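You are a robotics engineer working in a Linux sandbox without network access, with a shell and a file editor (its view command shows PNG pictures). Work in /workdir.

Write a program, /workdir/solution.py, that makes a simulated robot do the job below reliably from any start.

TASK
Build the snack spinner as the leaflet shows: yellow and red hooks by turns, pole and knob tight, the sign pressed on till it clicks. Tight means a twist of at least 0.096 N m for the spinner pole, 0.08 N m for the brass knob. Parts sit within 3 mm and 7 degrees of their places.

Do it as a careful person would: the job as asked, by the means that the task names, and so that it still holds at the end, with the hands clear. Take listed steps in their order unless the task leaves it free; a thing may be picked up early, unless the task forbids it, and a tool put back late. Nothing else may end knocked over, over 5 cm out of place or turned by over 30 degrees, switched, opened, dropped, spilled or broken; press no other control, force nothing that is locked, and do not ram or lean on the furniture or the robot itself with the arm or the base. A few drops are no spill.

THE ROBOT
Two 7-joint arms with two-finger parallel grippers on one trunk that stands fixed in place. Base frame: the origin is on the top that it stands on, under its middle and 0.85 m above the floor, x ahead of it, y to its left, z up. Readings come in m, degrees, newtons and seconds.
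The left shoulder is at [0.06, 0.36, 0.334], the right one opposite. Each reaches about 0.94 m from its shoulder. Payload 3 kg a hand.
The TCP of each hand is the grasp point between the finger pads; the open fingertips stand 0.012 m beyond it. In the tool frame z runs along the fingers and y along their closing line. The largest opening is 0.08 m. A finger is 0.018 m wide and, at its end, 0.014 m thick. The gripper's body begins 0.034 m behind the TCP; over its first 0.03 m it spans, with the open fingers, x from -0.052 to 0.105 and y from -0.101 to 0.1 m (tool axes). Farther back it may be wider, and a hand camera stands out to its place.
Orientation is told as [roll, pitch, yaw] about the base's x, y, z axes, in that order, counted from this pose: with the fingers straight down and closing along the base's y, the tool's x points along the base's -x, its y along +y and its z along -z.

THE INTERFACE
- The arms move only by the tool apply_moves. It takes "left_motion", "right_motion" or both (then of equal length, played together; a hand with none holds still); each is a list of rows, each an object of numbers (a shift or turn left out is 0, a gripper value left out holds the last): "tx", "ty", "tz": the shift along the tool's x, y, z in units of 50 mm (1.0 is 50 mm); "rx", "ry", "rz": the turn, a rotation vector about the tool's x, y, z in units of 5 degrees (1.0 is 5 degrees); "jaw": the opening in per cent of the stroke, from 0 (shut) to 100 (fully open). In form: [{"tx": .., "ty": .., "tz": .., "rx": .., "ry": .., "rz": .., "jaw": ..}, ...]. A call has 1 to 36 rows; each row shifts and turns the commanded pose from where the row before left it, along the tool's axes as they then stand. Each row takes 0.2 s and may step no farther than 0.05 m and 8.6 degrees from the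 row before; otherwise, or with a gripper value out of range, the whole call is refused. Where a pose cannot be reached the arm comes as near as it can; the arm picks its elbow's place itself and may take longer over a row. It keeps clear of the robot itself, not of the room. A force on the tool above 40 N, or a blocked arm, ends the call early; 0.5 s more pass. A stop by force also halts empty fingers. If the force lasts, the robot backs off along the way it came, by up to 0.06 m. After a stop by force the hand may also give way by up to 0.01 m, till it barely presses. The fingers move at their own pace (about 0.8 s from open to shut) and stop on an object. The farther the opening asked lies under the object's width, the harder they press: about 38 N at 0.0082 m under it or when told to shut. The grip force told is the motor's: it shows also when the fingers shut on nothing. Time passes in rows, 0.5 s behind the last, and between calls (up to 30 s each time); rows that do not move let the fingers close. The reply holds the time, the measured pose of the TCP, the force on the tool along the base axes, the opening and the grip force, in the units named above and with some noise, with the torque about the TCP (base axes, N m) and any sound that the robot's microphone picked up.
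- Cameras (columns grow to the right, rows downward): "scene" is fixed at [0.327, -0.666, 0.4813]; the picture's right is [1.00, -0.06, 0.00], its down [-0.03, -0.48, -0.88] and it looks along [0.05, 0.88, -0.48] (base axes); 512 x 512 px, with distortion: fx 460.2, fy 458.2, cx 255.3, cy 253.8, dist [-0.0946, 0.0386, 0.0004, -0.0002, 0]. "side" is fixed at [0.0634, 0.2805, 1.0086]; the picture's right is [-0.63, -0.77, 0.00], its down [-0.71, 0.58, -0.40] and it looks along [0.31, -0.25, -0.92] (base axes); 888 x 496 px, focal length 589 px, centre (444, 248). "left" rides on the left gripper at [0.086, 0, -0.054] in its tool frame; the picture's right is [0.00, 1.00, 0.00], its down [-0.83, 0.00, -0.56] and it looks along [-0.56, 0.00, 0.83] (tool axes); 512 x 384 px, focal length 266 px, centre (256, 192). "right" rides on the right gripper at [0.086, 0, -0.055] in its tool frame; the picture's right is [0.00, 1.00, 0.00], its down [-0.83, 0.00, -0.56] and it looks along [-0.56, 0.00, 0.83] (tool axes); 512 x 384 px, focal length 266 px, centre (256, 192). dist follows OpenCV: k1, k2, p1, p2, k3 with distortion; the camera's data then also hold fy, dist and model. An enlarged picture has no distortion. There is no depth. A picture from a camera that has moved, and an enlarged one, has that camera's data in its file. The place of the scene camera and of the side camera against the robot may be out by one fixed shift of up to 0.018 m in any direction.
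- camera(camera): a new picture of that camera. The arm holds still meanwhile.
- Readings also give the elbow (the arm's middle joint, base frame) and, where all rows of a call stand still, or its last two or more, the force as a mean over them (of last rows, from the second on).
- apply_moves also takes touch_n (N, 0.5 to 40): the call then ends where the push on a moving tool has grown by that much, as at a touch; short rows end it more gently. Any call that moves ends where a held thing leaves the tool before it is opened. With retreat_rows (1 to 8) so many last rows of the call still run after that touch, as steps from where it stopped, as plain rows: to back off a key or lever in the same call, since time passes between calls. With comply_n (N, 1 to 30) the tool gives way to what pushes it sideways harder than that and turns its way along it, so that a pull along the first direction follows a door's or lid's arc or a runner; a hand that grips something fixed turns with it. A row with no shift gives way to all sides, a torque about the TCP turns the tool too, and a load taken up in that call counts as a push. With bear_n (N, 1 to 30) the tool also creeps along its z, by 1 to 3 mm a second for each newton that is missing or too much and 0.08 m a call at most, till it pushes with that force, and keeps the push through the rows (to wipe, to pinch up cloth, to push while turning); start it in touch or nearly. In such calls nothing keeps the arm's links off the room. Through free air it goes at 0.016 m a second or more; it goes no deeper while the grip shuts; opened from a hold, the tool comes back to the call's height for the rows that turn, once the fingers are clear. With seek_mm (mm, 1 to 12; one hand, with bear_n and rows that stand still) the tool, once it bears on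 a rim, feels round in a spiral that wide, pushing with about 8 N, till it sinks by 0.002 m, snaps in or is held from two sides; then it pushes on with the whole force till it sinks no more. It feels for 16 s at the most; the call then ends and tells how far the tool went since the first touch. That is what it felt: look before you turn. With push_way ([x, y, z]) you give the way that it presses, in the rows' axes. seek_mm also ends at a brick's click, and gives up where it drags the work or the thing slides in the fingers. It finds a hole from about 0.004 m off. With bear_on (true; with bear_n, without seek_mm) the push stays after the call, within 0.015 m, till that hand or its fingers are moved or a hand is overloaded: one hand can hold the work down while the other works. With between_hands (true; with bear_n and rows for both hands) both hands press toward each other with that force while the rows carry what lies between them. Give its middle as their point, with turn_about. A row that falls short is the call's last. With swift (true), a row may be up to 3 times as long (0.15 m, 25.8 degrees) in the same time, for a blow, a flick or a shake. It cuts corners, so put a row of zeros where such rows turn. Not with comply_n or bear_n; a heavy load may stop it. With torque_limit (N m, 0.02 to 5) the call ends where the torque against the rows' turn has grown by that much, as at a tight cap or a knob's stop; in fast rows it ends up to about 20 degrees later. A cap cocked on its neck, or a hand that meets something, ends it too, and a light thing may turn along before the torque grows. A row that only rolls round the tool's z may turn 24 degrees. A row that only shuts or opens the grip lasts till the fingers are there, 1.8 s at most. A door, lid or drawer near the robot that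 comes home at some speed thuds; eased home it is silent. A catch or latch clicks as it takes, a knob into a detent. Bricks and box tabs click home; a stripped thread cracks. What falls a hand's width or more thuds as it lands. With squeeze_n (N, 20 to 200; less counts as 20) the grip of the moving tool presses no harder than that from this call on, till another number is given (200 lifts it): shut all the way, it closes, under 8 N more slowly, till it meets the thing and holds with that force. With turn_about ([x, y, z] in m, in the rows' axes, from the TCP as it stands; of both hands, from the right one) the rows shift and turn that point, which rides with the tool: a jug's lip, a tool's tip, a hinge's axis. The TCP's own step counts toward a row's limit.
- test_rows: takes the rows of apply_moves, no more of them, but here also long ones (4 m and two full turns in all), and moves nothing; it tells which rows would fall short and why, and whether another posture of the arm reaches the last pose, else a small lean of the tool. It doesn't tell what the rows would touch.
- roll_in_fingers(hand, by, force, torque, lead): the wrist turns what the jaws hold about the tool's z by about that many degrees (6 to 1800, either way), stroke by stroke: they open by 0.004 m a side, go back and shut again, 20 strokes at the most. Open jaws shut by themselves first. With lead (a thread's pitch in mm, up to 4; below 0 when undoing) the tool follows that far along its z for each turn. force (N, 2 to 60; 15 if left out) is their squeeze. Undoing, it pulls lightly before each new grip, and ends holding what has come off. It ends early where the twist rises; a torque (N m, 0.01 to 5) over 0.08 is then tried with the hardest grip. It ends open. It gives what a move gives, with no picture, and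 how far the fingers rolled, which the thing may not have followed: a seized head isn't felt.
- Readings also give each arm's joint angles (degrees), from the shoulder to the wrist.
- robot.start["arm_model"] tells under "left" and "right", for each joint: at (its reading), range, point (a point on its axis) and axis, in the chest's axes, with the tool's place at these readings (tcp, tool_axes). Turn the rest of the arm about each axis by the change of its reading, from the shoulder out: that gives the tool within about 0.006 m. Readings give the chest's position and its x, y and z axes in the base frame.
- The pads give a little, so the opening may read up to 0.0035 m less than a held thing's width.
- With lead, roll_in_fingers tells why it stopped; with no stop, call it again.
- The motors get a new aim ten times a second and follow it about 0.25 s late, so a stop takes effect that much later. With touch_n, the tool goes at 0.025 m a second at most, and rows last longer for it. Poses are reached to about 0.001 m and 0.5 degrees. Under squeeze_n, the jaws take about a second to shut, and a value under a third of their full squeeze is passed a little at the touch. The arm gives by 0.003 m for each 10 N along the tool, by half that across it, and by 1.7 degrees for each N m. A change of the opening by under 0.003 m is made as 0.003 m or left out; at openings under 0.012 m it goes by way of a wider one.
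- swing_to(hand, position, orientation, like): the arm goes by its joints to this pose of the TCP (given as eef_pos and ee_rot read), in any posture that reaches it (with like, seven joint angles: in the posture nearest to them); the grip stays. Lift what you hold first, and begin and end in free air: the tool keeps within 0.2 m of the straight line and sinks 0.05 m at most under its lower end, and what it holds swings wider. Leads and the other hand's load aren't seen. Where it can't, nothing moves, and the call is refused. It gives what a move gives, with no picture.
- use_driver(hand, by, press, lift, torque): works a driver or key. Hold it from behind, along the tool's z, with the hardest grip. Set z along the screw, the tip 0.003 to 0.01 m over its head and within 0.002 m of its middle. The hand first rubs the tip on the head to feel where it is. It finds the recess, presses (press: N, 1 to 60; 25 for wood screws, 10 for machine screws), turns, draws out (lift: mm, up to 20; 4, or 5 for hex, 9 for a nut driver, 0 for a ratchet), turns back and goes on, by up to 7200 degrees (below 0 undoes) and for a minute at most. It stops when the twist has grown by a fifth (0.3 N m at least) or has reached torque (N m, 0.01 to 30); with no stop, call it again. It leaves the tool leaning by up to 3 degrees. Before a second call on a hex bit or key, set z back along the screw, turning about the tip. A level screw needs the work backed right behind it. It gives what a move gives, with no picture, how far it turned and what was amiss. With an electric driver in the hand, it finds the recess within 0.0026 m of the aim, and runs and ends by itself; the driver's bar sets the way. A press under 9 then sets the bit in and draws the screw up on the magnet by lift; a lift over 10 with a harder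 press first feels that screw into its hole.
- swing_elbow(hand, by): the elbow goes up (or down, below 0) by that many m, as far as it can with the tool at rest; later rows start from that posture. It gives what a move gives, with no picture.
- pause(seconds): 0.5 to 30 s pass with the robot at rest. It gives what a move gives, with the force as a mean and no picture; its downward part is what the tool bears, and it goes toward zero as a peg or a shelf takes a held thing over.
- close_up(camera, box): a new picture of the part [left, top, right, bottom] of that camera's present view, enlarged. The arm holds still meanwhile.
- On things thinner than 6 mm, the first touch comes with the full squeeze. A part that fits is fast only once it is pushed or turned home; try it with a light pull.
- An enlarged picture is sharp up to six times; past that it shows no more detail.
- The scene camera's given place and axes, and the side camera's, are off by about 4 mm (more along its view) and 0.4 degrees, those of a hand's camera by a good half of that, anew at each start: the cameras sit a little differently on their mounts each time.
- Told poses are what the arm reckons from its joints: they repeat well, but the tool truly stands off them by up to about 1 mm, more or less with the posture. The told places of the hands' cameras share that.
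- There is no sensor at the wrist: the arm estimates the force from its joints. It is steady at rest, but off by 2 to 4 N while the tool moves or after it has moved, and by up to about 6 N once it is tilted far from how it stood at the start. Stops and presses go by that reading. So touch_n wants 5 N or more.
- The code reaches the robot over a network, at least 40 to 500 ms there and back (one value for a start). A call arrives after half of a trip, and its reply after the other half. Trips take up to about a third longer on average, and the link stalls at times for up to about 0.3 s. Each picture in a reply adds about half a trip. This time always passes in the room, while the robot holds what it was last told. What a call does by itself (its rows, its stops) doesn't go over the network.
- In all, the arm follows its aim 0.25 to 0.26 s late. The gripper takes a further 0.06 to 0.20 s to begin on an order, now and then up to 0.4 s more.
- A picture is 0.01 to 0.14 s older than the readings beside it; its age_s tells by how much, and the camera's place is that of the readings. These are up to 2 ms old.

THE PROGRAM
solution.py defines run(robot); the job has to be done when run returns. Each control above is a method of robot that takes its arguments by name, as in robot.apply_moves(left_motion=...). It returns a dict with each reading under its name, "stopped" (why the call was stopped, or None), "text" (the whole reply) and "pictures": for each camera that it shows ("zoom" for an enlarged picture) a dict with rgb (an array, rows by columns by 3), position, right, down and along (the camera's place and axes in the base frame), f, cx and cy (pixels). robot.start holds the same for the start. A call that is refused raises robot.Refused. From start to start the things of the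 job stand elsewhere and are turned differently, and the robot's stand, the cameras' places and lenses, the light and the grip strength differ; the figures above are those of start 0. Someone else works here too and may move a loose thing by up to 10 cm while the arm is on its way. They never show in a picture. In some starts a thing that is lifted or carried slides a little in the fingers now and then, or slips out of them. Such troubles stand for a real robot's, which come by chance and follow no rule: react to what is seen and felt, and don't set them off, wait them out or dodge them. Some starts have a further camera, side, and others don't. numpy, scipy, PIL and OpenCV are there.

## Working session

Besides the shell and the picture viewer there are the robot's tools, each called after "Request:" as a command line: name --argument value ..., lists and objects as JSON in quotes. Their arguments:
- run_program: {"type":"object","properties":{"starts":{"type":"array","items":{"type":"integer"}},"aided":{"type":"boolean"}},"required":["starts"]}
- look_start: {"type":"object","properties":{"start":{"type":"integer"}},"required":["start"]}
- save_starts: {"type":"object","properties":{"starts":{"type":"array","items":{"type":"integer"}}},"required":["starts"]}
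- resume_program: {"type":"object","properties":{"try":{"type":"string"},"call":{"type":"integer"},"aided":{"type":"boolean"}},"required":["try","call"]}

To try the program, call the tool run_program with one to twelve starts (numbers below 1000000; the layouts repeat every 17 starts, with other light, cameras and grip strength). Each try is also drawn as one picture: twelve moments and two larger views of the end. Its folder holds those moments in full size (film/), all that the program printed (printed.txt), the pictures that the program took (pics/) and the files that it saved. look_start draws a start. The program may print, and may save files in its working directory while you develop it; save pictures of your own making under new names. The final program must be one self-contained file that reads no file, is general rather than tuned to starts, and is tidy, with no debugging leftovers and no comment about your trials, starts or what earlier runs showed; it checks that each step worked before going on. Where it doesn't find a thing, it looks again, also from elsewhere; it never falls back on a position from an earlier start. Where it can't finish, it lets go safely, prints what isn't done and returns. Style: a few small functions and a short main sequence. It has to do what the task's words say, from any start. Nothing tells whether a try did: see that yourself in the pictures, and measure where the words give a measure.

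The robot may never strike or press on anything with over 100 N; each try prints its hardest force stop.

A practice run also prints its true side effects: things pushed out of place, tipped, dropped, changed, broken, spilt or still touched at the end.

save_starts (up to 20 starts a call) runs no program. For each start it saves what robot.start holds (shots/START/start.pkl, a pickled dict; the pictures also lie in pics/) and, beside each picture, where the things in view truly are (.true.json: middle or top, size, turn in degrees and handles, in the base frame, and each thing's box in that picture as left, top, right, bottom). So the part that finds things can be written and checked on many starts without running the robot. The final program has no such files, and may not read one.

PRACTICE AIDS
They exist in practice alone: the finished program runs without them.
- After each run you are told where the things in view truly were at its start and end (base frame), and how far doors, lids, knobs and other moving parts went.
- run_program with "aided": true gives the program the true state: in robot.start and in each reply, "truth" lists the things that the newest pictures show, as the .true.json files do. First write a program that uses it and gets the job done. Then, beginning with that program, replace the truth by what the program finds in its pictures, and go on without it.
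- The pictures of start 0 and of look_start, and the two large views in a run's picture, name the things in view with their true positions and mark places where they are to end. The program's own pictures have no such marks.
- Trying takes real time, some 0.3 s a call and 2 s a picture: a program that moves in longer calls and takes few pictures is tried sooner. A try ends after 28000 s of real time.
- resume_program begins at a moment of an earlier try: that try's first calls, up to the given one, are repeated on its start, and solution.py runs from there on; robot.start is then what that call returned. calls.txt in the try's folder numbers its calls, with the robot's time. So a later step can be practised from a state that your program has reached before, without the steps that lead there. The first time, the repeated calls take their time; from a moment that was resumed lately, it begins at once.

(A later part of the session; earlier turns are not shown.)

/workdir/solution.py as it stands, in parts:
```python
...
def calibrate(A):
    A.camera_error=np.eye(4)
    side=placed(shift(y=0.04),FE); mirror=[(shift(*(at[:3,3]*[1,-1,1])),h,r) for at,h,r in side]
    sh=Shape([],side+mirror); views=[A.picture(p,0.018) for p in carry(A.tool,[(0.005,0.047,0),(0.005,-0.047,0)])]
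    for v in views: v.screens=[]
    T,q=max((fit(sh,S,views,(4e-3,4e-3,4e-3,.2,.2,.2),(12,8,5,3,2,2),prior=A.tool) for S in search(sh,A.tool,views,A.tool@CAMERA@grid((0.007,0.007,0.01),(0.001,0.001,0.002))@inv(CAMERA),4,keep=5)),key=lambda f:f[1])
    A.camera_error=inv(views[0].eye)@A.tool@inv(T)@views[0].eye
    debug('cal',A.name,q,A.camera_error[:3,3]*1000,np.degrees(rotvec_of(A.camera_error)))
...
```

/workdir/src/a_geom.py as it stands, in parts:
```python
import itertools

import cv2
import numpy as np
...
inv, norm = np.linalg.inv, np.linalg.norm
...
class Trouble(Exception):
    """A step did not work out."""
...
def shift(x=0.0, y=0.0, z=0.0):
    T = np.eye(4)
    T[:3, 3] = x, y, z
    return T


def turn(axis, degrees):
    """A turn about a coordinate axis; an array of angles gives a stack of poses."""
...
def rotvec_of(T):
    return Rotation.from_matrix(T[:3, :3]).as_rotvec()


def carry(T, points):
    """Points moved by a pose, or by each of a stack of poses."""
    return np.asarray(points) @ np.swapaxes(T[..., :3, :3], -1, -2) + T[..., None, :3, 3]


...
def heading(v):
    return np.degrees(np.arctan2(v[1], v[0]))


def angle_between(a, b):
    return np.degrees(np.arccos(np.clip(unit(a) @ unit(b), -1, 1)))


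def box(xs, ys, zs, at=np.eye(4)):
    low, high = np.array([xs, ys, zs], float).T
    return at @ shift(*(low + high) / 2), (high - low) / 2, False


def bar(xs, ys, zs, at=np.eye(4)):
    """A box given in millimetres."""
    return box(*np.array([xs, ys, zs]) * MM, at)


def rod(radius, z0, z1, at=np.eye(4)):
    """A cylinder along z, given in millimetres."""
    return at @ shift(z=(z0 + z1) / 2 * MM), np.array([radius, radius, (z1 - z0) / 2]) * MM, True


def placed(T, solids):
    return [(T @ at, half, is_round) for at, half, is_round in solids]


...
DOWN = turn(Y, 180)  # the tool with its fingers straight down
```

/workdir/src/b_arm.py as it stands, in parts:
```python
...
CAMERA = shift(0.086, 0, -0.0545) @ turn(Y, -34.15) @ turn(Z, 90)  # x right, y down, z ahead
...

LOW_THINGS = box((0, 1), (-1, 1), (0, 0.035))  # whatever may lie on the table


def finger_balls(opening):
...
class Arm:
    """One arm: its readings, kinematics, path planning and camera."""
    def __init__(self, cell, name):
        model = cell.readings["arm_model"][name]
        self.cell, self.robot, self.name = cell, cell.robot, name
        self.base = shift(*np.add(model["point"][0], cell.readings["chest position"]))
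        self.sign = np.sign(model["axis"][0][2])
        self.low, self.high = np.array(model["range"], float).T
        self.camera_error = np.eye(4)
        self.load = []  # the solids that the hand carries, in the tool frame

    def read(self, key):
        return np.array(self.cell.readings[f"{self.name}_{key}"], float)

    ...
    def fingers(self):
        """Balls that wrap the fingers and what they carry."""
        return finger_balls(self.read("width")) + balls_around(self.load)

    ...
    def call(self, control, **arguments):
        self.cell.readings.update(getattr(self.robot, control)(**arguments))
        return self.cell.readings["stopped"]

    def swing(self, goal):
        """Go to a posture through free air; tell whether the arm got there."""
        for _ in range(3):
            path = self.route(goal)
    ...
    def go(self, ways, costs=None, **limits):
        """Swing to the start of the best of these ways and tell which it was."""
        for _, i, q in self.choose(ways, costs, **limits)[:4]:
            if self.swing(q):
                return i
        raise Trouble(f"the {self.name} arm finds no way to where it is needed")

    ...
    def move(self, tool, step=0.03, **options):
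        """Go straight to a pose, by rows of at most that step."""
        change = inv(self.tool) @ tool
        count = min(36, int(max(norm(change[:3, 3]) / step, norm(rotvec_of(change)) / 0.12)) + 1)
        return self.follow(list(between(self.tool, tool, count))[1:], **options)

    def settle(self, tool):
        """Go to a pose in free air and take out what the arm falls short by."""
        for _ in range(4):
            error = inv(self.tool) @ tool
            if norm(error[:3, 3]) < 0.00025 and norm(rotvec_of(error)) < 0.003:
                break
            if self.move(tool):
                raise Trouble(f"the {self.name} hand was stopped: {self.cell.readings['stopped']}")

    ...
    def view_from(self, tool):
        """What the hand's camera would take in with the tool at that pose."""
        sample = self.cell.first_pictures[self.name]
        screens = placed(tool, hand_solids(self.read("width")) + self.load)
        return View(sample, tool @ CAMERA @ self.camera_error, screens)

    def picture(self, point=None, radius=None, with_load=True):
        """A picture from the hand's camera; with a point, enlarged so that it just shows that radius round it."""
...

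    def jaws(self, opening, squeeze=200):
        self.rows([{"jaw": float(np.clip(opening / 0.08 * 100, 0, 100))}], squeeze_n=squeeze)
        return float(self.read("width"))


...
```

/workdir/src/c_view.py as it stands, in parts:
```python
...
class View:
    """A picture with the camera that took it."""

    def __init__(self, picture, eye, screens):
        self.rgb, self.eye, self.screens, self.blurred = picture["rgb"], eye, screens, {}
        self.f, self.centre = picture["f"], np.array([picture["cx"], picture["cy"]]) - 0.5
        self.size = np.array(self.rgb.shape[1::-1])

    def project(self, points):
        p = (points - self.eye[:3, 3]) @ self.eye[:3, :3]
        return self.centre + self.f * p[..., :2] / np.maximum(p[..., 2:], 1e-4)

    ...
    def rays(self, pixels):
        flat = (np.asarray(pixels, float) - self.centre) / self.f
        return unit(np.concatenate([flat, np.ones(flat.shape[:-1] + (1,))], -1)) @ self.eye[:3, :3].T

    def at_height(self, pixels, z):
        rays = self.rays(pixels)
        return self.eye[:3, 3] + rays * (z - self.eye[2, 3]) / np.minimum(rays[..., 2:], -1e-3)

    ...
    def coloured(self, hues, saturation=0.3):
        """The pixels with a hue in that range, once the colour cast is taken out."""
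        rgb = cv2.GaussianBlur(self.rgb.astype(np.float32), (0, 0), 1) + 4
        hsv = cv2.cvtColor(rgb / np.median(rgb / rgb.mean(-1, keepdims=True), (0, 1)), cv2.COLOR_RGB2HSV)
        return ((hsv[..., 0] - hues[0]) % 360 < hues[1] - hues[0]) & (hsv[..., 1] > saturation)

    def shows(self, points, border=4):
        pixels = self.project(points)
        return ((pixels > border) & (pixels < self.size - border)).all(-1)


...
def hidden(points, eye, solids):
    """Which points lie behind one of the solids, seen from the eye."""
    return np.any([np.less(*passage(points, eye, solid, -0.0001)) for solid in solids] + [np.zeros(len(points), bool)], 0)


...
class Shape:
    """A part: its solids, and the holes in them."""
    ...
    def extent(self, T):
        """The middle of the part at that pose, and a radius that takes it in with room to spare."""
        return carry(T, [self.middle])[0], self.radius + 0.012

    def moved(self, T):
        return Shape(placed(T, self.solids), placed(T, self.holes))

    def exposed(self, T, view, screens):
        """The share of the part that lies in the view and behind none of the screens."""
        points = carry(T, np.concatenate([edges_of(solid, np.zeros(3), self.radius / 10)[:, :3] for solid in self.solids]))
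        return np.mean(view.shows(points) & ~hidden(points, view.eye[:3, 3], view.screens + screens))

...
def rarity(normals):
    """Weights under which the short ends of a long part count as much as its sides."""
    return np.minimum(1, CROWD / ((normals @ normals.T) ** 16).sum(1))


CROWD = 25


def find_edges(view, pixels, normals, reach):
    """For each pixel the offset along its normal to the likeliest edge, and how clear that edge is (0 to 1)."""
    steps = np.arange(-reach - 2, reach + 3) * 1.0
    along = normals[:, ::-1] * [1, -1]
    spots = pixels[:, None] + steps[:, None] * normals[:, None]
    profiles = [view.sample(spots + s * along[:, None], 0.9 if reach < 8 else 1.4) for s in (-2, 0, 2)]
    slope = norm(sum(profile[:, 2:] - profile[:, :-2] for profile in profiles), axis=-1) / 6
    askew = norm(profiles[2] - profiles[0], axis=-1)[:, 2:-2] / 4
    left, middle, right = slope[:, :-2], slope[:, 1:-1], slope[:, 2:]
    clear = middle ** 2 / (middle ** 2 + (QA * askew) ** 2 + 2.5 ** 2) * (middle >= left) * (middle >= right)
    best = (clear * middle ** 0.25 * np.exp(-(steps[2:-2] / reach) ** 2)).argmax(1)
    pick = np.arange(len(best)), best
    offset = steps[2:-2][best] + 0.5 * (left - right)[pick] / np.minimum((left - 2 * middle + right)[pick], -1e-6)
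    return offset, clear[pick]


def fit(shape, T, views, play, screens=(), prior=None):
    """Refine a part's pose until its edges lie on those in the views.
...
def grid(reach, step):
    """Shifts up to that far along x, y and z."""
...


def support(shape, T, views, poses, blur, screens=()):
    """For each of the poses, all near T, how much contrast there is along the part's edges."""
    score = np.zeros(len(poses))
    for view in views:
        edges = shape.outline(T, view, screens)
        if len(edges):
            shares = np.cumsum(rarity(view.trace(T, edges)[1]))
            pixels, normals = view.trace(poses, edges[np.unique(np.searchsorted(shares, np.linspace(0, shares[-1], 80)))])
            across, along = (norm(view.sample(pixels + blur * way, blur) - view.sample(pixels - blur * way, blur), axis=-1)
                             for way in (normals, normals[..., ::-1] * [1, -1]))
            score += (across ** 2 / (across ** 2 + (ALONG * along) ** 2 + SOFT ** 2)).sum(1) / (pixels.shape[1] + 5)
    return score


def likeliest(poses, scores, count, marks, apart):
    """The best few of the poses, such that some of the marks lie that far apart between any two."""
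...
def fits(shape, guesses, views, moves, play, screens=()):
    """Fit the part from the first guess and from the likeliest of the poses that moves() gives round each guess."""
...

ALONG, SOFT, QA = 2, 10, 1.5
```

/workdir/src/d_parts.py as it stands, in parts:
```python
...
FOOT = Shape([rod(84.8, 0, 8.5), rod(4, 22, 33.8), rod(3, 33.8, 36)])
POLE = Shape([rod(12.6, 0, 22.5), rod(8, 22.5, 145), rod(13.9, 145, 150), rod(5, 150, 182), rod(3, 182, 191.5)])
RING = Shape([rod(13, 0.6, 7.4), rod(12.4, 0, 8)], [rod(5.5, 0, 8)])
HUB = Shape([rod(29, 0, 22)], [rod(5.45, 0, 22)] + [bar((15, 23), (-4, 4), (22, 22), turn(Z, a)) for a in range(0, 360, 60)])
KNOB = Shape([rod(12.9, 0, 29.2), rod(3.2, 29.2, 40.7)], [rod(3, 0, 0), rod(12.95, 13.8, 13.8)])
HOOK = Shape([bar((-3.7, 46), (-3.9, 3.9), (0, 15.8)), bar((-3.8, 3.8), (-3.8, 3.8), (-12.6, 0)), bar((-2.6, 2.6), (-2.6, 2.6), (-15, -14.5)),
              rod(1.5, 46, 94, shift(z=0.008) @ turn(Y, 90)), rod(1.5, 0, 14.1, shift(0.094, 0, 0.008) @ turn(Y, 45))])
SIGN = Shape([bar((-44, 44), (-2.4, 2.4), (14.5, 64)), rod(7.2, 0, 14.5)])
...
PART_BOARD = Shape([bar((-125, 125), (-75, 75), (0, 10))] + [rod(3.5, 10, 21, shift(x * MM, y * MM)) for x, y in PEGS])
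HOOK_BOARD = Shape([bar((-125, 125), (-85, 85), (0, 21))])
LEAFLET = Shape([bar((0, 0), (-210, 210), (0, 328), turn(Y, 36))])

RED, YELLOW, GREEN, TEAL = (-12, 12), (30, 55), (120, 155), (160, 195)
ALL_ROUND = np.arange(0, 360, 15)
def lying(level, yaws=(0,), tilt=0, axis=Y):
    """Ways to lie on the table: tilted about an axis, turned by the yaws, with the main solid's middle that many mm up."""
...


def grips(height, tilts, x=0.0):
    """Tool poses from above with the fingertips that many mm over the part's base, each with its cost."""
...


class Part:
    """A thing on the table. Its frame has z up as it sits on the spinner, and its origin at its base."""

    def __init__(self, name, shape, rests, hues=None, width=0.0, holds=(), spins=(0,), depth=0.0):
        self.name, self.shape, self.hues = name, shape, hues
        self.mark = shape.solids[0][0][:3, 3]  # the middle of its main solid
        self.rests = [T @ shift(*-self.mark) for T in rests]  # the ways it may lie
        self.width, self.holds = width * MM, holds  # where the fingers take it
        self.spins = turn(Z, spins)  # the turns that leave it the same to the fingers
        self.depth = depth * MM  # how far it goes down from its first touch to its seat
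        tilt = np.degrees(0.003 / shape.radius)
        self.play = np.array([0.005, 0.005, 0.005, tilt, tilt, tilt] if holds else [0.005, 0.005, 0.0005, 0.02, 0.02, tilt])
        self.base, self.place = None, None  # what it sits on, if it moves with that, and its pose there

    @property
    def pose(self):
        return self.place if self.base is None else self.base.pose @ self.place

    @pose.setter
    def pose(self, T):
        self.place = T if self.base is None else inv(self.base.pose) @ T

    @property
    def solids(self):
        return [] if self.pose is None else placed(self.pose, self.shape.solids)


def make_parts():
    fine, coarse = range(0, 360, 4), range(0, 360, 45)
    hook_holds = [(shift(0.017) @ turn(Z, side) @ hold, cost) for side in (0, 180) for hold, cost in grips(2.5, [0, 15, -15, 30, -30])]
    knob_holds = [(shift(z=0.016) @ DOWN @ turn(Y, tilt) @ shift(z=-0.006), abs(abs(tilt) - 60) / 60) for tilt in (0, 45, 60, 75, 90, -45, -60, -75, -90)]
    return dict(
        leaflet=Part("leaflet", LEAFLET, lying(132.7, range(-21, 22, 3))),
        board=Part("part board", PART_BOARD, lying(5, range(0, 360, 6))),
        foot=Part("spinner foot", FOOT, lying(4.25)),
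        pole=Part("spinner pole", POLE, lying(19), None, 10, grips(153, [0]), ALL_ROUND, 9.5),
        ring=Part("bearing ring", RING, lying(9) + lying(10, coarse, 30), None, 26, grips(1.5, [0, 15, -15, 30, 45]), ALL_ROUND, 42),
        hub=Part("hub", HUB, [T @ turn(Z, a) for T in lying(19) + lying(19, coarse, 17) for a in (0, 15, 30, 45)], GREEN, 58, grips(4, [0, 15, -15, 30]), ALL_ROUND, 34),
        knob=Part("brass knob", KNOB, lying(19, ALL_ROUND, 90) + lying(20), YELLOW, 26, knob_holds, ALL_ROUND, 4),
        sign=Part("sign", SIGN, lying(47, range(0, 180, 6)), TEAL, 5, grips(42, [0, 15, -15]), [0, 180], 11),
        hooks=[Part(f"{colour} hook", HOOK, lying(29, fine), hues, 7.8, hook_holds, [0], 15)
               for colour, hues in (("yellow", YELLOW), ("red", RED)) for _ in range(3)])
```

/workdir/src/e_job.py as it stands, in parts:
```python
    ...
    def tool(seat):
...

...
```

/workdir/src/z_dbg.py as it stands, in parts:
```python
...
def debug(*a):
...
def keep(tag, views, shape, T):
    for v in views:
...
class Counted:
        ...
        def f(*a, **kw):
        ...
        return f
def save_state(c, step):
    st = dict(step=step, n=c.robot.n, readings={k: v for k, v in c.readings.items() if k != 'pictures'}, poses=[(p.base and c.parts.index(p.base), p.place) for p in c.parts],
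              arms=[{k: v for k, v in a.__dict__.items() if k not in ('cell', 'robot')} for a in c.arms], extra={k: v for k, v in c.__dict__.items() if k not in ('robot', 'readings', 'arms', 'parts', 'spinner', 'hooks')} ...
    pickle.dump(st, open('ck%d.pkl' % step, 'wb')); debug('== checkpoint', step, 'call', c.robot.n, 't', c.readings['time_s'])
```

```bash
cd /workdir && grep -h stroke runs/027_start3/printed.txt | cut -c1-170; grep -l roll_in runs/*/calls.txt e*.py 2>/dev/null
```

```text
  stroke 0 0.0 [274.4 103.3 191.7] [(-57.0, 0.122), (-131.0, 0.018)] 0
  stroke 1 0.0 [273.5 103.6 191. ] [(-177.0, 0.121), (-131.0, 0.018)] 0
  stroke 2 0.03 [274.5 103.5 191. ] [(63.0, 0.121), (-131.0, 0.018)] 0
  stroke 3 -0.01 [274.  103.7 190.8] [(-57.0, 0.12), (-131.0, 0.018)] 0
  stroke 4 -0.01 [273.9 103.6 190. ] [(-177.0, 0.12), (-131.0, 0.018)] 0
  stroke 5 -0.01 [273.9 103.6 190.6] [(63.0, 0.119), (-131.0, 0.018)] 0
  stroke 6 -0.02 [274.  103.7 191.1] [(-57.0, 0.119), (-131.0, 0.018)] 0
  stroke 7 -0.04 [273.7 102.6 191.1] [(-177.0, 0.119), (-131.0, 0.018)] 0
  stroke 8 0.13 [274.5 103.  190.9] [(69.0, 0.118), (-131.0, 0.018)] 0
  stroke 9 0.14 [274.  104.  191.4] [(63.0, 0.118), (-132.0, 0.018)] 0
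  stroke 0 0.05 [273.3 104.6 225.8] [(-144.0, 0.23), (-132.0, 0.018)] 0
  stroke 1 0.01 [274.4 104.3 225.3] [(96.0, 0.229), (-132.0, 0.018)] 0
  stroke 2 -0.05 [274.6 104.1 225. ] [(-25.0, 0.229), (-132.0, 0.018)] 0
  stroke 3 0.04 [274.7 104.1 225.1] [(-145.0, 0.229), (-132.0, 0.018)] 0
  stroke 4 0.0 [273.6 104.5 225.5] [(95.0, 0.228), (-132.0, 0.018)] 0
  stroke 5 -0.06 [273.1 104.6 225.5] [(-26.0, 0.228), (-132.0, 0.018)] 0
  stroke 6 0.04 [273.2 104.7 225.3] [(-147.0, 0.228), (-132.0, 0.018)] 0
  stroke 7 0.01 [275.  104.4 225.3] [(95.0, 0.227), (-132.0, 0.018)] 0
  stroke 8 0.02 [273.7 104.5 225.8] [(-27.0, 0.227), (-132.0, 0.018)] 0
  stroke 9 0.01 [274.7 104.3 225.2] [(-147.0, 0.227), (-132.0, 0.018)] 0
  stroke 10 0.13 [273.2 104.3 225.7] [(93.0, 0.226), (-132.0, 0.018)] 0
  stroke 11 0.0 [275.  104.3 224.7] [(-30.0, 0.226), (-132.0, 0.018)] 0
  stroke 12 -0.02 [272.9 104.3 225.9] [(-151.0, 0.226), (-132.0, 0.018)] 0
  stroke 13 -0.03 [275.  104.5 225.5] [(88.0, 0.225), (-132.0, 0.018)] 0
  stroke 14 -0.02 [274.5 104.2 225.1] [(-32.0, 0.225), (-132.0, 0.018)] 0
  stroke 15 0.01 [274.7 103.9 226. ] [(-153.0, 0.225), (-132.0, 0.018)] 0
  stroke 16 -0.05 [274.7 104.3 226. ] [(86.0, 0.224), (-132.0, 0.018)] 0
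  stroke 17 0.08 [273.  105.1 225.3] [(-24.0, 0.224), (-132.0, 0.018)] 0
  stroke 18 0.15 [272.  103.4 225.7] [(-24.0, 0.224), (-132.0, 0.018)] 0
  stroke 19 0.17 [273.5 104.4 226.3] [(-24.0, 0.224), (-132.0, 0.018)] 0
runs/010_start3/calls.txt
runs/011_start3/calls.txt
runs/013_start3/calls.txt
runs/014_start3/calls.txt
runs/015_start3/calls.txt
runs/016_start3/calls.txt
runs/017_start3/calls.txt
runs/018_start3/calls.txt
runs/019_start3/calls.txt
e2.py
```

```bash
cd /workdir && python3 - <<'E'
s=open('src/c_view.py').read()
s=s.replace("(QA * askew)","(1.5 * askew)").replace("(ALONG * along) ** 2 + SOFT ** 2","(2 * along) ** 2 + 10 ** 2").replace("\n\nALONG, SOFT, QA = 2, 10, 1.5\n","")
s=s.replace("np.minimum(1, CROWD / ","np.minimum(1, 25 / ").replace("\n\nCROWD = 25\n","")
s=s.replace('''    def __init__(self, picture, eye, screens):
        self.rgb, self.eye''','''    def __init__(self, picture, eye, screens):
        self.picture, self.rgb = picture, picture["rgb"]
        self.eye''').replace('''self.screens, self.blurred = picture["rgb"], eye, screens, {}''','''self.screens, self.blurred = eye, screens, {}''')
open('src/c_view.py','w').write(s)

s=open('src/b_arm.py').read()
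s=s.replace('''        self.camera_error = np.eye(4)
        self.load = []  # the solids that the hand carries, in the tool frame
''','''        self.first_picture, self.camera_error = cell.readings["pictures"][name], np.eye(4)
        self.held, self.grip = None, None  # the part that the hand carries, and its pose in the tool frame
''')
s=s.replace('''    @property
    def other(self):''','''    @property
    def load(self):
        return placed(self.grip, self.held.shape.solids) if self.held else []

    @property
    def other(self):''')
s=s.replace('''        self.cell.readings.update(getattr(self.robot, control)(**arguments))
''','''        self.cell.readings.update(getattr(self.robot, control)(**arguments))
        self.cell.sounds += re.findall(r"heard: *(\\w+)", self.cell.readings["text"])
        if self.held and self.read("width") < 0.003:
            lost, self.held = self.held, None
            raise Trouble(f"the {lost.name} slipped out of the fingers")
''')
s=s.replace('''        sample = self.cell.first_pictures[self.name]
''','').replace("View(sample, tool","View(self.first_picture, tool")
s=s.replace("< 0.00025 and norm(rotvec_of(error)) < 0.003","< 0.0004 and norm(rotvec_of(error)) < 0.005")
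s=s.replace('''    def jaws(self''','''    def calibrate(self):
        """Find how the camera sits on its mount, from the edges of the open fingers."""
        edges = Shape([], [bar(xs, np.sort(side * np.add(ys, 40)), zs) for xs, ys, zs in FINGER_EDGES for side in (-1, 1)])
        self.camera_error, tool = np.eye(4), self.tool
        views = [self.picture(point, 0.018) for point in carry(tool, [(0.005, 0.047, 0), (0.005, -0.047, 0)])]
        for view in views:
            view.screens = []
        poses = tool @ CAMERA @ grid((0.007, 0.007, 0.01), (0.001, 0.001, 0.002)) @ inv(CAMERA)
        starts = likeliest(poses, support(edges, tool, views, poses, 4), 6, [edges.low, edges.high], 0.001)
        T, quality = max((fit(edges, T, views, (0.004, 0.004, 0.004, 0.2, 0.2, 0.2), prior=tool) for T in starts), key=lambda found: found[1])
        self.camera_error = inv(views[0].eye) @ tool @ inv(T) @ views[0].eye
        debug("cal", self.name, quality, self.camera_error[:3, 3] * 1000, np.degrees(rotvec_of(self.camera_error)))
        return quality > 0.5

    def park(self):
        if abs(self.joints - PARKED).max() > 10:
            self.swing(PARKED)

    def jaws(self''')
s=s.replace('''

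LOW_THINGS = ''','''
FINGER_EDGES = [((8.79, 8.79), (9.47, 9.47), (-5, 8)), ((-7, 7), (8.35, 8.35), (-5.6, -5.6)), ((8.79, 8.79), (14.35, 14.35), (-5, 8)),
                ((8.79, 8.79), (3, 7), (-5.6, -5.6)), ((-8.79, -8.79), (1.5, 6), (-5.6, -5.6))]  # in mm from the middle of a pad
PARKED = np.array([0, -60, 0, 125, 0, 85, -45.0])
LOW_THINGS = ''')
open('src/b_arm.py','w').write(s)
s=open('src/a_geom.py').read()
s=s.replace("import itertools\n","import itertools\nimport re\n")
open('src/a_geom.py','w').write(s)
s=open('src/d_parts.py').read()
s=s.replace("(0, 328), turn(Y, 36))","(0, 297), turn(Y, 28))").replace("lying(132.7,","lying(131,").replace("lying(19, ALL_ROUND, 90)","lying(19, range(0, 360, 8), 90)")
s=s.replace("HOOK_BOARD = Shape([bar((-125, 125), (-85, 85), (0, 21))])","HOOK_BOARD = Shape([bar((-30, 140), (-125, 125), (-21, 0))])")
s=s.replace('''        return self.place if self.base is None else self.base.pose @ self.place''','''        if self.base is None:
            return self.place
        return None if self.base.pose is None else self.base.pose @ self.place''')
s=s[:s.index("def make_parts")]
open('src/d_parts.py','w').write(s.rstrip()+"\n")
E
cat > src/d2_find.py <<'E'


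FINE, COARSE = range(0, 360, 4), range(0, 360, 45)
KNOB_HOLDS = [(shift(z=0.016) @ DOWN @ turn(Y, tilt) @ shift(z=-0.006), abs(abs(tilt) - 60) / 60) for tilt in (0, 45, 60, 75, 90, -45, -60, -75, -90)]
HOOK_HOLDS = [(shift(0.017) @ turn(Z, side) @ hold, cost) for side in (0, 180) for hold, cost in grips(2.5, [0, 15, -15, 30, -30])]
HUB_RESTS = [T @ turn(Z, a) for T in lying(19) + lying(19, COARSE, 17) for a in (0, 15, 30, 45)]


class Cell:
    """The robot and what it knows of the things around it."""

    def __init__(self, robot):
        self.robot, self.readings, self.sounds = robot, dict(robot.start), []
        self.arms = [Arm(self, "right"), Arm(self, "left")]
        self.leaflet = Part("leaflet", LEAFLET, lying(131, range(-21, 22, 3)))
        self.part_board = Part("part board", PART_BOARD, lying(5, range(0, 360, 6)))
        self.hook_board = Part("hook board", HOOK_BOARD, [])
        self.foot = Part("spinner foot", FOOT, lying(4.25))
        self.pole = Part("spinner pole", POLE, lying(19), None, 10, grips(153, [0]), ALL_ROUND, 9.5)
        self.ring = Part("bearing ring", RING, lying(9) + lying(10, COARSE, 30), None, 26, grips(1.5, [0, 15, -15, 30, 45]), ALL_ROUND, 42)
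        self.hub = Part("hub", HUB, HUB_RESTS, GREEN, 58, grips(4, [0, 15, -15, 30]), ALL_ROUND, 34)
        self.knob = Part("brass knob", KNOB, lying(19, range(0, 360, 8), 90) + lying(20), YELLOW, 26, KNOB_HOLDS, ALL_ROUND, 4)
        self.sign = Part("sign", SIGN, lying(47, range(0, 180, 6)), TEAL, 6, grips(42, [0, 15, -15]), [0, 180], 11)
        self.hooks = [Part(f"{colour} hook", HOOK, lying(29, FINE), hues, 7.8, HOOK_HOLDS, [0], 15)
                      for colour, hues in (("yellow", YELLOW), ("red", RED)) for _ in range(3)]
        self.parts = [self.foot, self.hub, self.sign, self.knob, *self.hooks, self.pole, self.ring, self.part_board, self.hook_board]
        self.room = []  # what stands round the work
        self.unseen = [box((0.15, 1), (-1, 1), (0, 0.3)), box((0.19, 1), (0.52, 1), (0, 2))]  # avoided until it has been looked at

    def spinner(self, but=None):
        """The foot and all that is on it, as one part."""
        shapes = [FOOT] + [part.shape.moved(part.place) for part in self.parts if part.base is self.foot and part is not but]
        whole = Part("spinner", Shape([s for shape in shapes for s in shape.solids], [h for shape in shapes for h in shape.holes]), [])
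        whole.pose = self.foot.pose
        return whole

    def screens(self, but=()):
        return [solid for part in self.parts if part not in but for solid in part.solids]

    def obstacles(self, but=()):
        dome = [] if self.foot.pose is None else [rod(55, 0, 20, self.foot.pose)]
        return LIMITS + self.unseen + self.room + dome + self.screens(but)


# The table, the wall behind it, the height that the arms keep under, and the robot's mast with its foot.
LIMITS = [box((-1, 1), (-2, 2), (-1, 0)), box((0.68, 1), (-2, 2), (0, 2)), box((0.12, 1), (-2, 2), (0.9, 2)),
          box((-0.4, 0.02), (-0.03, 0.03), (0, 1)), box((-0.3, 0.05), (-0.05, 0.05), (0, 0.12))]


# ---------------------------------------------------------------- finding things

# Places for a hand's camera: x, y, z, the way that it faces and how far it looks up from straight down.
LOOKOUTS = [(0.3, -0.1, 0.48, 0, 8), (0.3, 0.3, 0.48, 0, 8), (0.2, 0.05, 0.58, 0, 30), (0.5, -0.1, 0.48, 180, 20),
            (0.35, 0.2, 0.48, -90, 20), (0.33, -0.3, 0.48, 90, 20), (0.2, 0.15, 0.58, 0, 30), (0.2, -0.15, 0.48, 0, 0)]


def scan(part, view, screens):
    """The likeliest poses of the part on the table, judged from a whole picture."""
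    step = max(0.0025, part.shape.solids[0][1].max() / 18)
    spots = np.stack(np.meshgrid(np.arange(0.05, 0.66, step), np.arange(-0.45, 0.65, step), [0.025]), -1).reshape(-1, 3)
    spots = spots[view.shows(spots)]
    spots = spots[~hidden(spots, view.eye[:3, 3], view.screens + screens)] * [1, 1, 0]
    tint, bare = view.coloured(part.hues) if part.hues else None, View(view.picture, view.eye, [])
    poses, scores = [np.zeros((0, 4, 4))], [[]]
    for rest in part.rests:
        likely = spots[view.shows(spots[:, None] + carry(rest, [part.shape.low, part.shape.high, part.mark])).all(1)]
        if part.hues:
            columns, rows = view.project(likely + carry(rest, [part.mark])).round().astype(int).T
            likely = likely[tint[rows, columns]]
        tiles = np.floor(likely / (40 * step)) @ (1, 100, 0)
        for tile in np.unique(tiles):
            poses.append(rest + np.pad(likely[tiles == tile, :, None], ((0, 0), (0, 1), (3, 0))))
            scores.append(support(part.shape, poses[-1].mean(0), [bare], poses[-1], 0.6 + 200 * step))
    return likeliest(np.concatenate(poses), np.concatenate(scores), 14, [part.mark], min(0.03, part.shape.radius))


def overlap(part, T, view):
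    """How well the part at that pose covers a patch of its colour, from 0 to 1."""
    tint, eye = view.coloured(part.hues)[::3, ::3], view.eye[:3, 3]
    pixels = 3 * np.stack(np.indices(tint.shape)[::-1], -1).reshape(-1, 2)
    inside = hidden(eye + 2 * view.rays(pixels), eye, placed(T, part.shape.solids)).reshape(tint.shape)
    near = cv2.dilate(inside.astype(np.uint8), np.ones((21, 21))) > 0
    return (tint & inside).sum() / (1 + (inside | tint & near).sum())


def recognise(part, guess, view, screens):
    """Try all the ways that the part may lie near the guess; give the best merit and its pose."""
    spot = shift(*carry(guess, [part.mark])[0, :2])
    step = 4 * norm(view.eye[:3, 3] - spot[:3, 3]) / view.f
    moves = grid((5 * step, 5 * step, 0), step)
    found = fits(part.shape, [guess] + [spot @ rest for rest in part.rests], [view], lambda T: moves @ T, part.play, screens)
    return max(((quality * min(1, part.shape.exposed(T, view, screens) / 0.7) ** 2 * (0.4 + overlap(part, T, view) if part.hues else 1), T)
                for T, quality in found), key=lambda f: f[0])


def look_for(cell, arm, view, wanted):
    """Zoom in on the likely places for these parts, which look alike, and give a pose to those that are found."""
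    part, screens, found = wanted[0], cell.room + cell.screens(), []
    taken = [twin.pose for twin in cell.parts if twin.name == part.name and twin.pose is not None]

    def best(least):
        poses = np.array(taken + [T for merit, T in found if merit > least]).reshape(-1, 4, 4)
        merits = np.array([9] * len(taken) + [merit for merit, _ in found if merit > least])
        return likeliest(poses, merits, len(taken + wanted), [part.mark], 0.015)[len(taken):]

    for guess in scan(part, view, cell.room):
        zoom = arm.picture(*part.shape.extent(guess))
        found.append(recognise(part, guess, zoom, screens))
        if found[-1][0] > 0.3: keep("%s %.2f" % (part.name, found[-1][0]), [zoom], part.shape, found[-1][1])
        if len(best(0.5)) == len(wanted):
            break
    debug("  look", part.name, np.array([m for m, _ in found]), *[np.r_[carry(T, [part.shape.middle])[0] * 1000, angle_between(T[:3, 2], np.eye(3)[2])].round() for T in best(0.35)])
    for twin, T in zip(wanted, best(0.35)):
        twin.pose = T


def survey(cell, parts, lookouts=LOOKOUTS):
    """Look over the table from one place after the other until these parts are found."""
    for part in parts:
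        part.base = part.place = None
    for x, y, z, yaw, pitch in lookouts:
        arm = cell.arms[y > 0.1]
        arm.other.park()
        if not arm.held:
            arm.jaws(0)
        try:
            arm.go([[shift(x, y, z) @ turn(Z, yaw) @ DOWN @ turn(Y, -pitch) @ turn(Z, 90) @ inv(CAMERA)]])
        except Trouble:
            continue
        view = arm.picture()
        for _, twins in itertools.groupby([part for part in parts if part.pose is None], lambda part: part.name):
            look_for(cell, arm, view, list(twins))
        if all(part.pose is not None or part is cell.part_board for part in parts):
            return view
    raise Trouble("not found: " + ", ".join(part.name for part in parts if part.pose is None))


def bottles_in(view):
    """The space taken by the green bottles on the right, as a list of solids."""
    count, labels, stats, _ = cv2.connectedComponentsWithStats(view.coloured((70, 170), 0.15).astype(np.uint8))
    glass = np.isin(labels, [k for k in range(1, count) if stats[k, cv2.CC_STAT_AREA] > 0.012 * labels.size])
    y = view.at_height(np.argwhere(glass)[:, ::-1], 0)[:, Y]
    return [box((0.2, 1), (-1, np.percentile(y[y < -0.1], 99.9)), (0, 0.28))] if (y < -0.1).any() else []


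def look_round(cell):
    """Set up the cameras, then find the parts and what stands round them."""
    for arm in cell.arms:
        arm.move(shift(*np.minimum(0, (0.5, 0.36, 9) - arm.tool[:3, 3])) @ arm.tool)
        if not arm.calibrate():
            arm.park()
            if not arm.calibrate():
                raise Trouble(f"the {arm.name} camera does not show its fingers")
    view = survey(cell, [cell.leaflet], LOOKOUTS[2:] + LOOKOUTS[:2])
    cell.room = bottles_in(view) + [box((-0.003, 0.2), (-0.215, 0.215), (0, 0.3), cell.leaflet.pose @ turn(Y, 28))]
    survey(cell, [part for part in cell.parts if part.rests])
    x, y, z = np.median([hook.pose[:3, 3] for hook in cell.hooks], 0)
    cell.hook_board.pose = shift(x, y, 0.021) @ turn(Z, heading(sum(hook.pose[:3, X] for hook in cell.hooks)))
    cell.room.append(box((0.19, 1), (y + 0.118, 1), (0, 2)))  # the rack beside the table
    cell.unseen = []
    debug("room", [(at[:3, 3] + half * [0, s, 0]).round(3) for (at, half, _), s in zip(cell.room, (1, 0, -1))])
E
cat > mk.sh <<'E'
cd /workdir; cat src/a_geom.py src/b_arm.py src/c_view.py src/d_parts.py src/d2_find.py src/e_job.py src/z_dbg.py "$@" > solution.py
E
cat > e10.py <<'E'
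def run(robot):
    c=Cell(Counted(robot)); look_round(c); save_state(c,0)
E
python3 - <<'E'
s=open('/workdir/src/z_dbg.py').read()
s=s[:s.index('def save_state')]+'''def save_state(c, step):
    ps = c.parts + [c.leaflet]
    st = dict(step=step, n=c.robot.n, readings=c.readings, poses=[(p.base and ps.index(p.base), p.place) for p in ps],
              arms=[{k: (ps.index(v) if isinstance(v, Part) else v) for k, v in a.__dict__.items() if k not in ('cell', 'robot')} for a in c.arms],
              extra={k: v for k, v in c.__dict__.items() if k not in ('robot', 'readings', 'arms', 'parts', 'hooks') and not isinstance(v, Part)})
    pickle.dump(st, open('ck%d.pkl' % step, 'wb')); debug('== checkpoint', step, 'call', c.robot.n, 't', c.readings['time_s'])
def load_state(robot, path):
    st = pickle.load(open(path, 'rb'))
    class S: start = st['readings']
    c = Cell(S); c.robot = Counted(robot, st['n']); ps = c.parts + [c.leaflet]
    for p, (b, T) in zip(ps, st['poses']): p.base, p.place = None if b is None else ps[b], T
    for a, d in zip(c.arms, st['arms']):
        a.__dict__.update(d); a.robot = c.robot; a.held = None if a.held is None else ps[a.held]
    c.__dict__.update(st['extra'])
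    return c, st['step']
'''
open('/workdir/src/z_dbg.py','w').write(s)
E
sh mk.sh e10.py; python3 - <<'E'
exec(open('/workdir/solution.py').read())
def viewpoint(x,y,z,yaw,pitch): return shift(x,y,z)@turn(Z,yaw)@DOWN@turn(Y,34.15-pitch)@shift(-0.086,0,0.0545)
x,y,z,yaw,pitch=0.3,0.1,0.5,20,10
print(abs(viewpoint(x,y,z,yaw,pitch)-shift(x, y, z) @ turn(Z, yaw) @ DOWN @ turn(Y, -pitch) @ turn(Z, 90) @ inv(CAMERA)).max())
E
```

```text
1.1102230246251565e-16
```

Request:
run_program --starts '[22,26,28]'

```text
start 22: the program ran to its end; ended at 150 s after 84 calls; force stops 0; side effects: none; picture: runs/043_start22/film.png
truly, at the start (base frame, m): spinner foot middle [0.273, 0.144, 0.018], turned 2.0 degrees; bearing ring middle [0.222, -0.131, 0.014], turned -147.0 degrees; spinner hub middle [0.326, -0.095, 0.019], turned 64.0 degrees; yellow hook middle [0.25, 0.355, 0.023], turned -90.0 degrees; yellow hook middle [0.29, 0.356, 0.023], turned -90.0 degrees; red hook middle [0.33, 0.356, 0.023], turned -90.0 degrees; red hook middle [0.37, 0.356, 0.023], turned -90.0 degrees; yellow hook middle [0.41, 0.356, 0.023], turned -90.0 degrees; red hook middle [0.45, 0.356, 0.023], turned -90.0 degrees; spinner pole middle [0.372, -0.218, 0.106], turned -85.0 degrees; brass knob middle [0.092, -0.206, 0.013], turned -12.0 degrees; snack sign middle [0.428, -0.168, 0.042], turned -85.0 degrees; spinner leaflet middle [0.628, 0.091, 0.133], turned -90.0 degrees; hook board middle [0.35, 0.352, 0.011], turned -90.0 degrees; right curtain middle [0.176, 0.723, 0.359], slid to 0.6446 (shut 0.0, open 0.806); bean packet middle [0.18, 0.59, 0.06], turned -90.0 degrees
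truly, at the end (base frame, m): spinner foot middle [0.273, 0.144, 0.018], turned 2.0 degrees; bearing ring middle [0.222, -0.131, 0.014], turned -147.0 degrees; spinner hub middle [0.326, -0.095, 0.019], turned 64.0 degrees; yellow hook middle [0.25, 0.355, 0.023], turned -90.0 degrees; yellow hook middle [0.29, 0.356, 0.023], turned -90.0 degrees; red hook middle [0.33, 0.356, 0.023], turned -90.0 degrees; red hook middle [0.37, 0.356, 0.023], turned -90.0 degrees; yellow hook middle [0.41, 0.356, 0.023], turned -90.0 degrees; red hook middle [0.45, 0.356, 0.023], turned -90.0 degrees; spinner pole middle [0.372, -0.218, 0.106], turned -85.0 degrees; brass knob middle [0.092, -0.206, 0.013], turned -12.0 degrees; snack sign middle [0.428, -0.168, 0.042], turned -85.0 degrees; hook board middle [0.35, 0.352, 0.011], turned -90.0 degrees; crown cap middle [0.392, -0.351, 0.273], turned -76.0 degrees; crown cap middle [0.421, -0.485, 0.273], turned -98.0 degrees; crown cap middle [0.49, -0.343, 0.273], turned -52.0 degrees
truly, parts that move: right curtain slides from 0 (shut) to 806 (open) mm: 644.6 at the start, 644.6 to 644.6 on the way, 644.6 at the end; ring pull turns from 0 (shut) to 85 (open) degrees: -0 at the start, -0 to -0 on the way, -0 at the end
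cal right 0.81 [ 0.79 -0.74 -3.73] [0.02 0.08 0.17]
cal left 0.79 [-0.16  0.27  0.99] [0.01 0.01 0.09]
refused left [-11. -24.  10. 144.   5.  59.  -4.] [  0. -60.   0. 125.   0.  85. -45.]
refused left [ -5. -42.   4. 135.   2.  72. -24.] [  0. -60.   0. 125.   0.  85. -45.]
  rows [  2. -60.  -0. 125.  -1.  85. -43.] [-0.55 -1.5  -0.04] None
  look leaflet [0.66] [603.  93. 131.   0.]
  look spinner foot [0.55] [272. 147.  18.   0.]
  look hub [1.06] [327. -93.  20.  18.]
  look sign [0.79] [ 429. -166.   40.    1.]
  look brass knob [0.57] [  94. -203.   16.   90.]
  look yellow hook [0.07]
  look red hook []
  look spinner pole [0.27 0.23 0.24 0.46 0.16 0.06 0.19 0.12 0.22 0.16 0.13 0.15 0.11 0.16] [ 373. -216.  104.    0.]
  look bearing ring [0.63] [ 221. -130.   10.   13.]
  look part board [0.31 0.04 0.12 0.21 0.15 0.13 0.02 0.06 0.16 0.17 0.15 0.12 0.18 0.05]
refused right [ 30. -16.   3. 125.  15.  93.  31.] [  0. -60.   0. 125.   0.  85. -45.]
refused right [ 15. -38.   2. 125.   8.  89.  -7.] [  0. -60.   0. 125.   0.  85. -45.]
  look yellow hook [0.59 0.52 0.58] [291. 355.  22.   0.] [411. 356.  21.   0.] [251. 356.  20.   2.]
  look red hook [0.24 0.53 0.22 0.2  0.6  0.17 0.15 0.57] [331. 355.  21.   0.] [451. 356.  21.   1.] [371. 355.  21.   1.]
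  look part board [0.24 0.22 0.22 0.23 0.31 0.18 0.22 0.17 0.25 0.21 0.17 0.2  0.21 0.21]
room [array([ 0.6  , -0.315,  0.14 ]), array([0.691, 0.093, 0.086]), array([0.595, 0.524, 1.   ])]
== checkpoint 0 call 80 t 82.2

start 26: the program ran to its end; ended at 144 s after 94 calls; force stops 0; side effects: none; picture: runs/043_start26/film.png
truly, at the start (base frame, m): spinner foot middle [0.244, 0.098, 0.018], turned -106.0 degrees; bearing ring middle [0.483, -0.134, 0.011], turned -180.0 degrees; spinner hub middle [0.35, -0.07, 0.02], turned 103.0 degrees; yellow hook middle [0.239, 0.359, 0.023], turned -94.0 degrees; yellow hook middle [0.279, 0.356, 0.023], turned -94.0 degrees; red hook middle [0.319, 0.354, 0.023], turned -94.0 degrees; red hook middle [0.359, 0.351, 0.023], turned -94.0 degrees; yellow hook middle [0.399, 0.348, 0.023], turned -94.0 degrees; red hook middle [0.439, 0.345, 0.023], turned -94.0 degrees; spinner pole middle [0.35, -0.204, 0.106], turned -111.0 degrees; brass knob middle [0.27, -0.162, 0.023], turned 95.0 degrees; snack sign middle [0.422, -0.183, 0.042], turned -111.0 degrees; spinner leaflet middle [0.624, 0.095, 0.133], turned -93.0 degrees; right curtain middle [0.175, 0.723, 0.359], slid to 0.6446 (shut 0.0, open 0.806); bean packet middle [0.18, 0.59, 0.06], turned -90.0 degrees; hook board middle [0.339, 0.348, 0.011], turned -94.0 degrees
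truly, at the end (base frame, m): spinner foot middle [0.244, 0.098, 0.018], turned -106.0 degrees; bearing ring middle [0.483, -0.134, 0.011], turned -180.0 degrees; spinner hub middle [0.35, -0.07, 0.02], turned 103.0 degrees; yellow hook middle [0.239, 0.359, 0.023], turned -94.0 degrees; yellow hook middle [0.279, 0.356, 0.023], turned -94.0 degrees; red hook middle [0.319, 0.354, 0.023], turned -94.0 degrees; red hook middle [0.359, 0.351, 0.023], turned -94.0 degrees; yellow hook middle [0.399, 0.348, 0.023], turned -94.0 degrees; red hook middle [0.439, 0.345, 0.023], turned -94.0 degrees; spinner pole middle [0.35, -0.204, 0.106], turned -111.0 degrees; brass knob middle [0.27, -0.162, 0.023], turned 95.0 degrees; snack sign middle [0.422, -0.183, 0.042], turned -111.0 degrees; hook board middle [0.339, 0.348, 0.011], turned -94.0 degrees; crown cap middle [0.392, -0.351, 0.273], turned -76.0 degrees; crown cap middle [0.421, -0.485, 0.273], turned -98.0 degrees; crown cap middle [0.49, -0.343, 0.273], turned -52.0 degrees
truly, parts that move: right curtain slides from 0 (shut) to 806 (open) mm: 644.6 at the start, 644.6 to 644.6 on the way, 644.6 at the end; ring pull turns from 0 (shut) to 85 (open) degrees: -0 at the start, -0 to -0 on the way, -0 at the end
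cal right 0.8 [ 1.33  3.56 -1.98] [-0.02  0.05  0.05]
cal left 0.78 [-2.1   0.8   0.61] [ 0.05 -0.01  0.01]
  look leaflet [0.68] [600.  94. 131.   0.]
  look spinner foot [0.65] [244.  98.  18.   0.]
  look hub [1.07] [350. -70.  19.  19.]
  look sign [0.76] [ 422. -184.   40.    1.]
  look brass knob [0.68] [ 270. -163.   20.   89.]
  look yellow hook [0.19]
  look red hook []
  look spinner pole [0.28 0.08 0.16 0.41 0.24 0.03 0.1  0.07 0.15 0.16 0.07 0.12 0.18 0.15] [ 349. -203.  104.    2.]
  look bearing ring [0.09 0.02 0.   0.01 0.   0.01 0.02 0.14 0.01 0.02 0.01 0.03 0.   0.01]
  look part board [0.37 0.12 0.11 0.13 0.12 0.04 0.15 0.13 0.12 0.05 0.17 0.22 0.15 0.28] [ 335. -152.   10.    0.]
refused right [ 30. -16.   4. 125.  15.  93.  31.] [  0. -60.   0. 125.   0.  85. -45.]
refused right [ 15. -38.   2. 125.   8.  89.  -7.] [  0. -60.   0. 125.   0.  85. -45.]
  look yellow hook [0.46 0.56 0.42] [401. 349.  19.   1.] [280. 357.  21.   2.] [244. 419.  20.   1.]
  look red hook [0.23 0.2  0.22 0.55 0.59 0.12 0.18 0.58] [321. 354.  22.   1.] [441. 346.  21.   1.] [361. 352.  19.   1.]
  look bearing ring [0.43 0.01 0.   0.01 0.06 0.04 0.26 0.17 0.03 0.08 0.17 0.15 0.24 0.19] [ 487. -136.    9.   35.]
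room [array([ 0.6  , -0.318,  0.14 ]), array([0.688, 0.09 , 0.086]), array([0.595, 0.519, 1.   ])]
== checkpoint 0 call 92 t 94.5

start 28: the program ran to its end; ended at 140 s after 59 calls; force stops 0; side effects: none; picture: runs/043_start28/film.png
truly, at the start (base frame, m): spinner foot middle [0.282, 0.115, 0.018], turned -160.0 degrees; bearing ring middle [0.293, -0.111, 0.014], turned -5.0 degrees; spinner hub middle [0.351, -0.096, 0.021], turned -95.0 degrees; yellow hook middle [0.254, 0.357, 0.023], turned -94.0 degrees; yellow hook middle [0.294, 0.355, 0.023], turned -94.0 degrees; red hook middle [0.334, 0.352, 0.023], turned -94.0 degrees; red hook middle [0.374, 0.349, 0.023], turned -94.0 degrees; yellow hook middle [0.414, 0.346, 0.023], turned -94.0 degrees; red hook middle [0.454, 0.343, 0.023], turned -94.0 degrees; spinner pole middle [0.375, -0.169, 0.106], turned -95.0 degrees; brass knob middle [0.281, -0.056, 0.023], turned -76.0 degrees; snack sign middle [0.439, -0.13, 0.042], turned -95.0 degrees; spinner leaflet middle [0.607, 0.059, 0.133], turned -89.0 degrees; pole board middle [0.349, -0.121, 0.011], turned -95.0 degrees; right curtain middle [0.175, 0.723, 0.359], slid to 0.6446 (shut 0.0, open 0.806); bean packet middle [0.18, 0.59, 0.06], turned -90.0 degrees
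truly, at the end (base frame, m): spinner foot middle [0.282, 0.115, 0.018], turned -160.0 degrees; bearing ring middle [0.293, -0.111, 0.014], turned -5.0 degrees; spinner hub middle [0.351, -0.096, 0.021], turned -95.0 degrees; yellow hook middle [0.254, 0.357, 0.023], turned -94.0 degrees; yellow hook middle [0.294, 0.355, 0.023], turned -94.0 degrees; red hook middle [0.334, 0.352, 0.023], turned -94.0 degrees; red hook middle [0.374, 0.349, 0.023], turned -94.0 degrees; yellow hook middle [0.414, 0.346, 0.023], turned -94.0 degrees; red hook middle [0.454, 0.343, 0.023], turned -94.0 degrees; spinner pole middle [0.375, -0.169, 0.106], turned -95.0 degrees; brass knob middle [0.281, -0.056, 0.023], turned -76.0 degrees; snack sign middle [0.439, -0.13, 0.042], turned -95.0 degrees; hook board middle [0.354, 0.346, 0.011], turned -94.0 degrees; crown cap middle [0.392, -0.351, 0.273], turned -76.0 degrees; crown cap middle [0.421, -0.485, 0.273], turned -98.0 degrees; crown cap middle [0.49, -0.343, 0.273], turned -52.0 degrees
truly, parts that move: right curtain slides from 0 (shut) to 806 (open) mm: 644.6 at the start, 644.6 to 644.6 on the way, 644.6 at the end; ring pull turns from 0 (shut) to 85 (open) degrees: -0 at the start, -0 to -0 on the way, -0 at the end
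cal right 0.77 [-0.04  1.58 -1.84] [-0.01  0.1   0.14]
cal left 0.74 [-0.03  0.39 -1.35] [0.03 0.08 0.22]
  look leaflet [0.63] [584.  59. 131.   0.]
  look spinner foot [0.7] [283. 116.  18.   0.]
  look hub [1.06] [352. -96.  21.   0.]
  look sign [0.75] [ 440. -129.   39.    1.]
  look brass knob [0.17 0.61] [281. -55.  20.  89.]
  look yellow hook [0.12 0.13]
  look red hook []
  look spinner pole [0.22 0.59] [ 375. -169.  105.    0.]
  look bearing ring [0.73] [ 293. -111.   11.    3.]
  look part board [0.4  0.21 0.13 0.2  0.26 0.16 0.07 0.18 0.18 0.18 0.12 0.07 0.17 0.17] [ 352. -115.   11.    0.]
refused right [ 30. -16.   3. 125.  15.  93.  31.] [  0. -60.   0. 125.   0.  85. -45.]
refused right [ 15. -38.   2. 125.   8.  89.  -7.] [  0. -60.   0. 125.   0.  85. -45.]
  look yellow hook [0.58 0.6  0.56] [294. 356.  21.   1.] [254. 359.  22.   0.] [414. 347.  21.   0.]
  look red hook [0.22 0.22 0.18 0.54 0.23 0.11 0.49 0.6  0.19 0.17] [334. 353.  21.   1.] [454. 345.  21.   1.] [374. 351.  22.   1.]
room [array([ 0.6  , -0.315,  0.14 ]), array([0.672, 0.062, 0.086]), array([0.595, 0.521, 1.   ])]
== checkpoint 0 call 57 t 97.2
```

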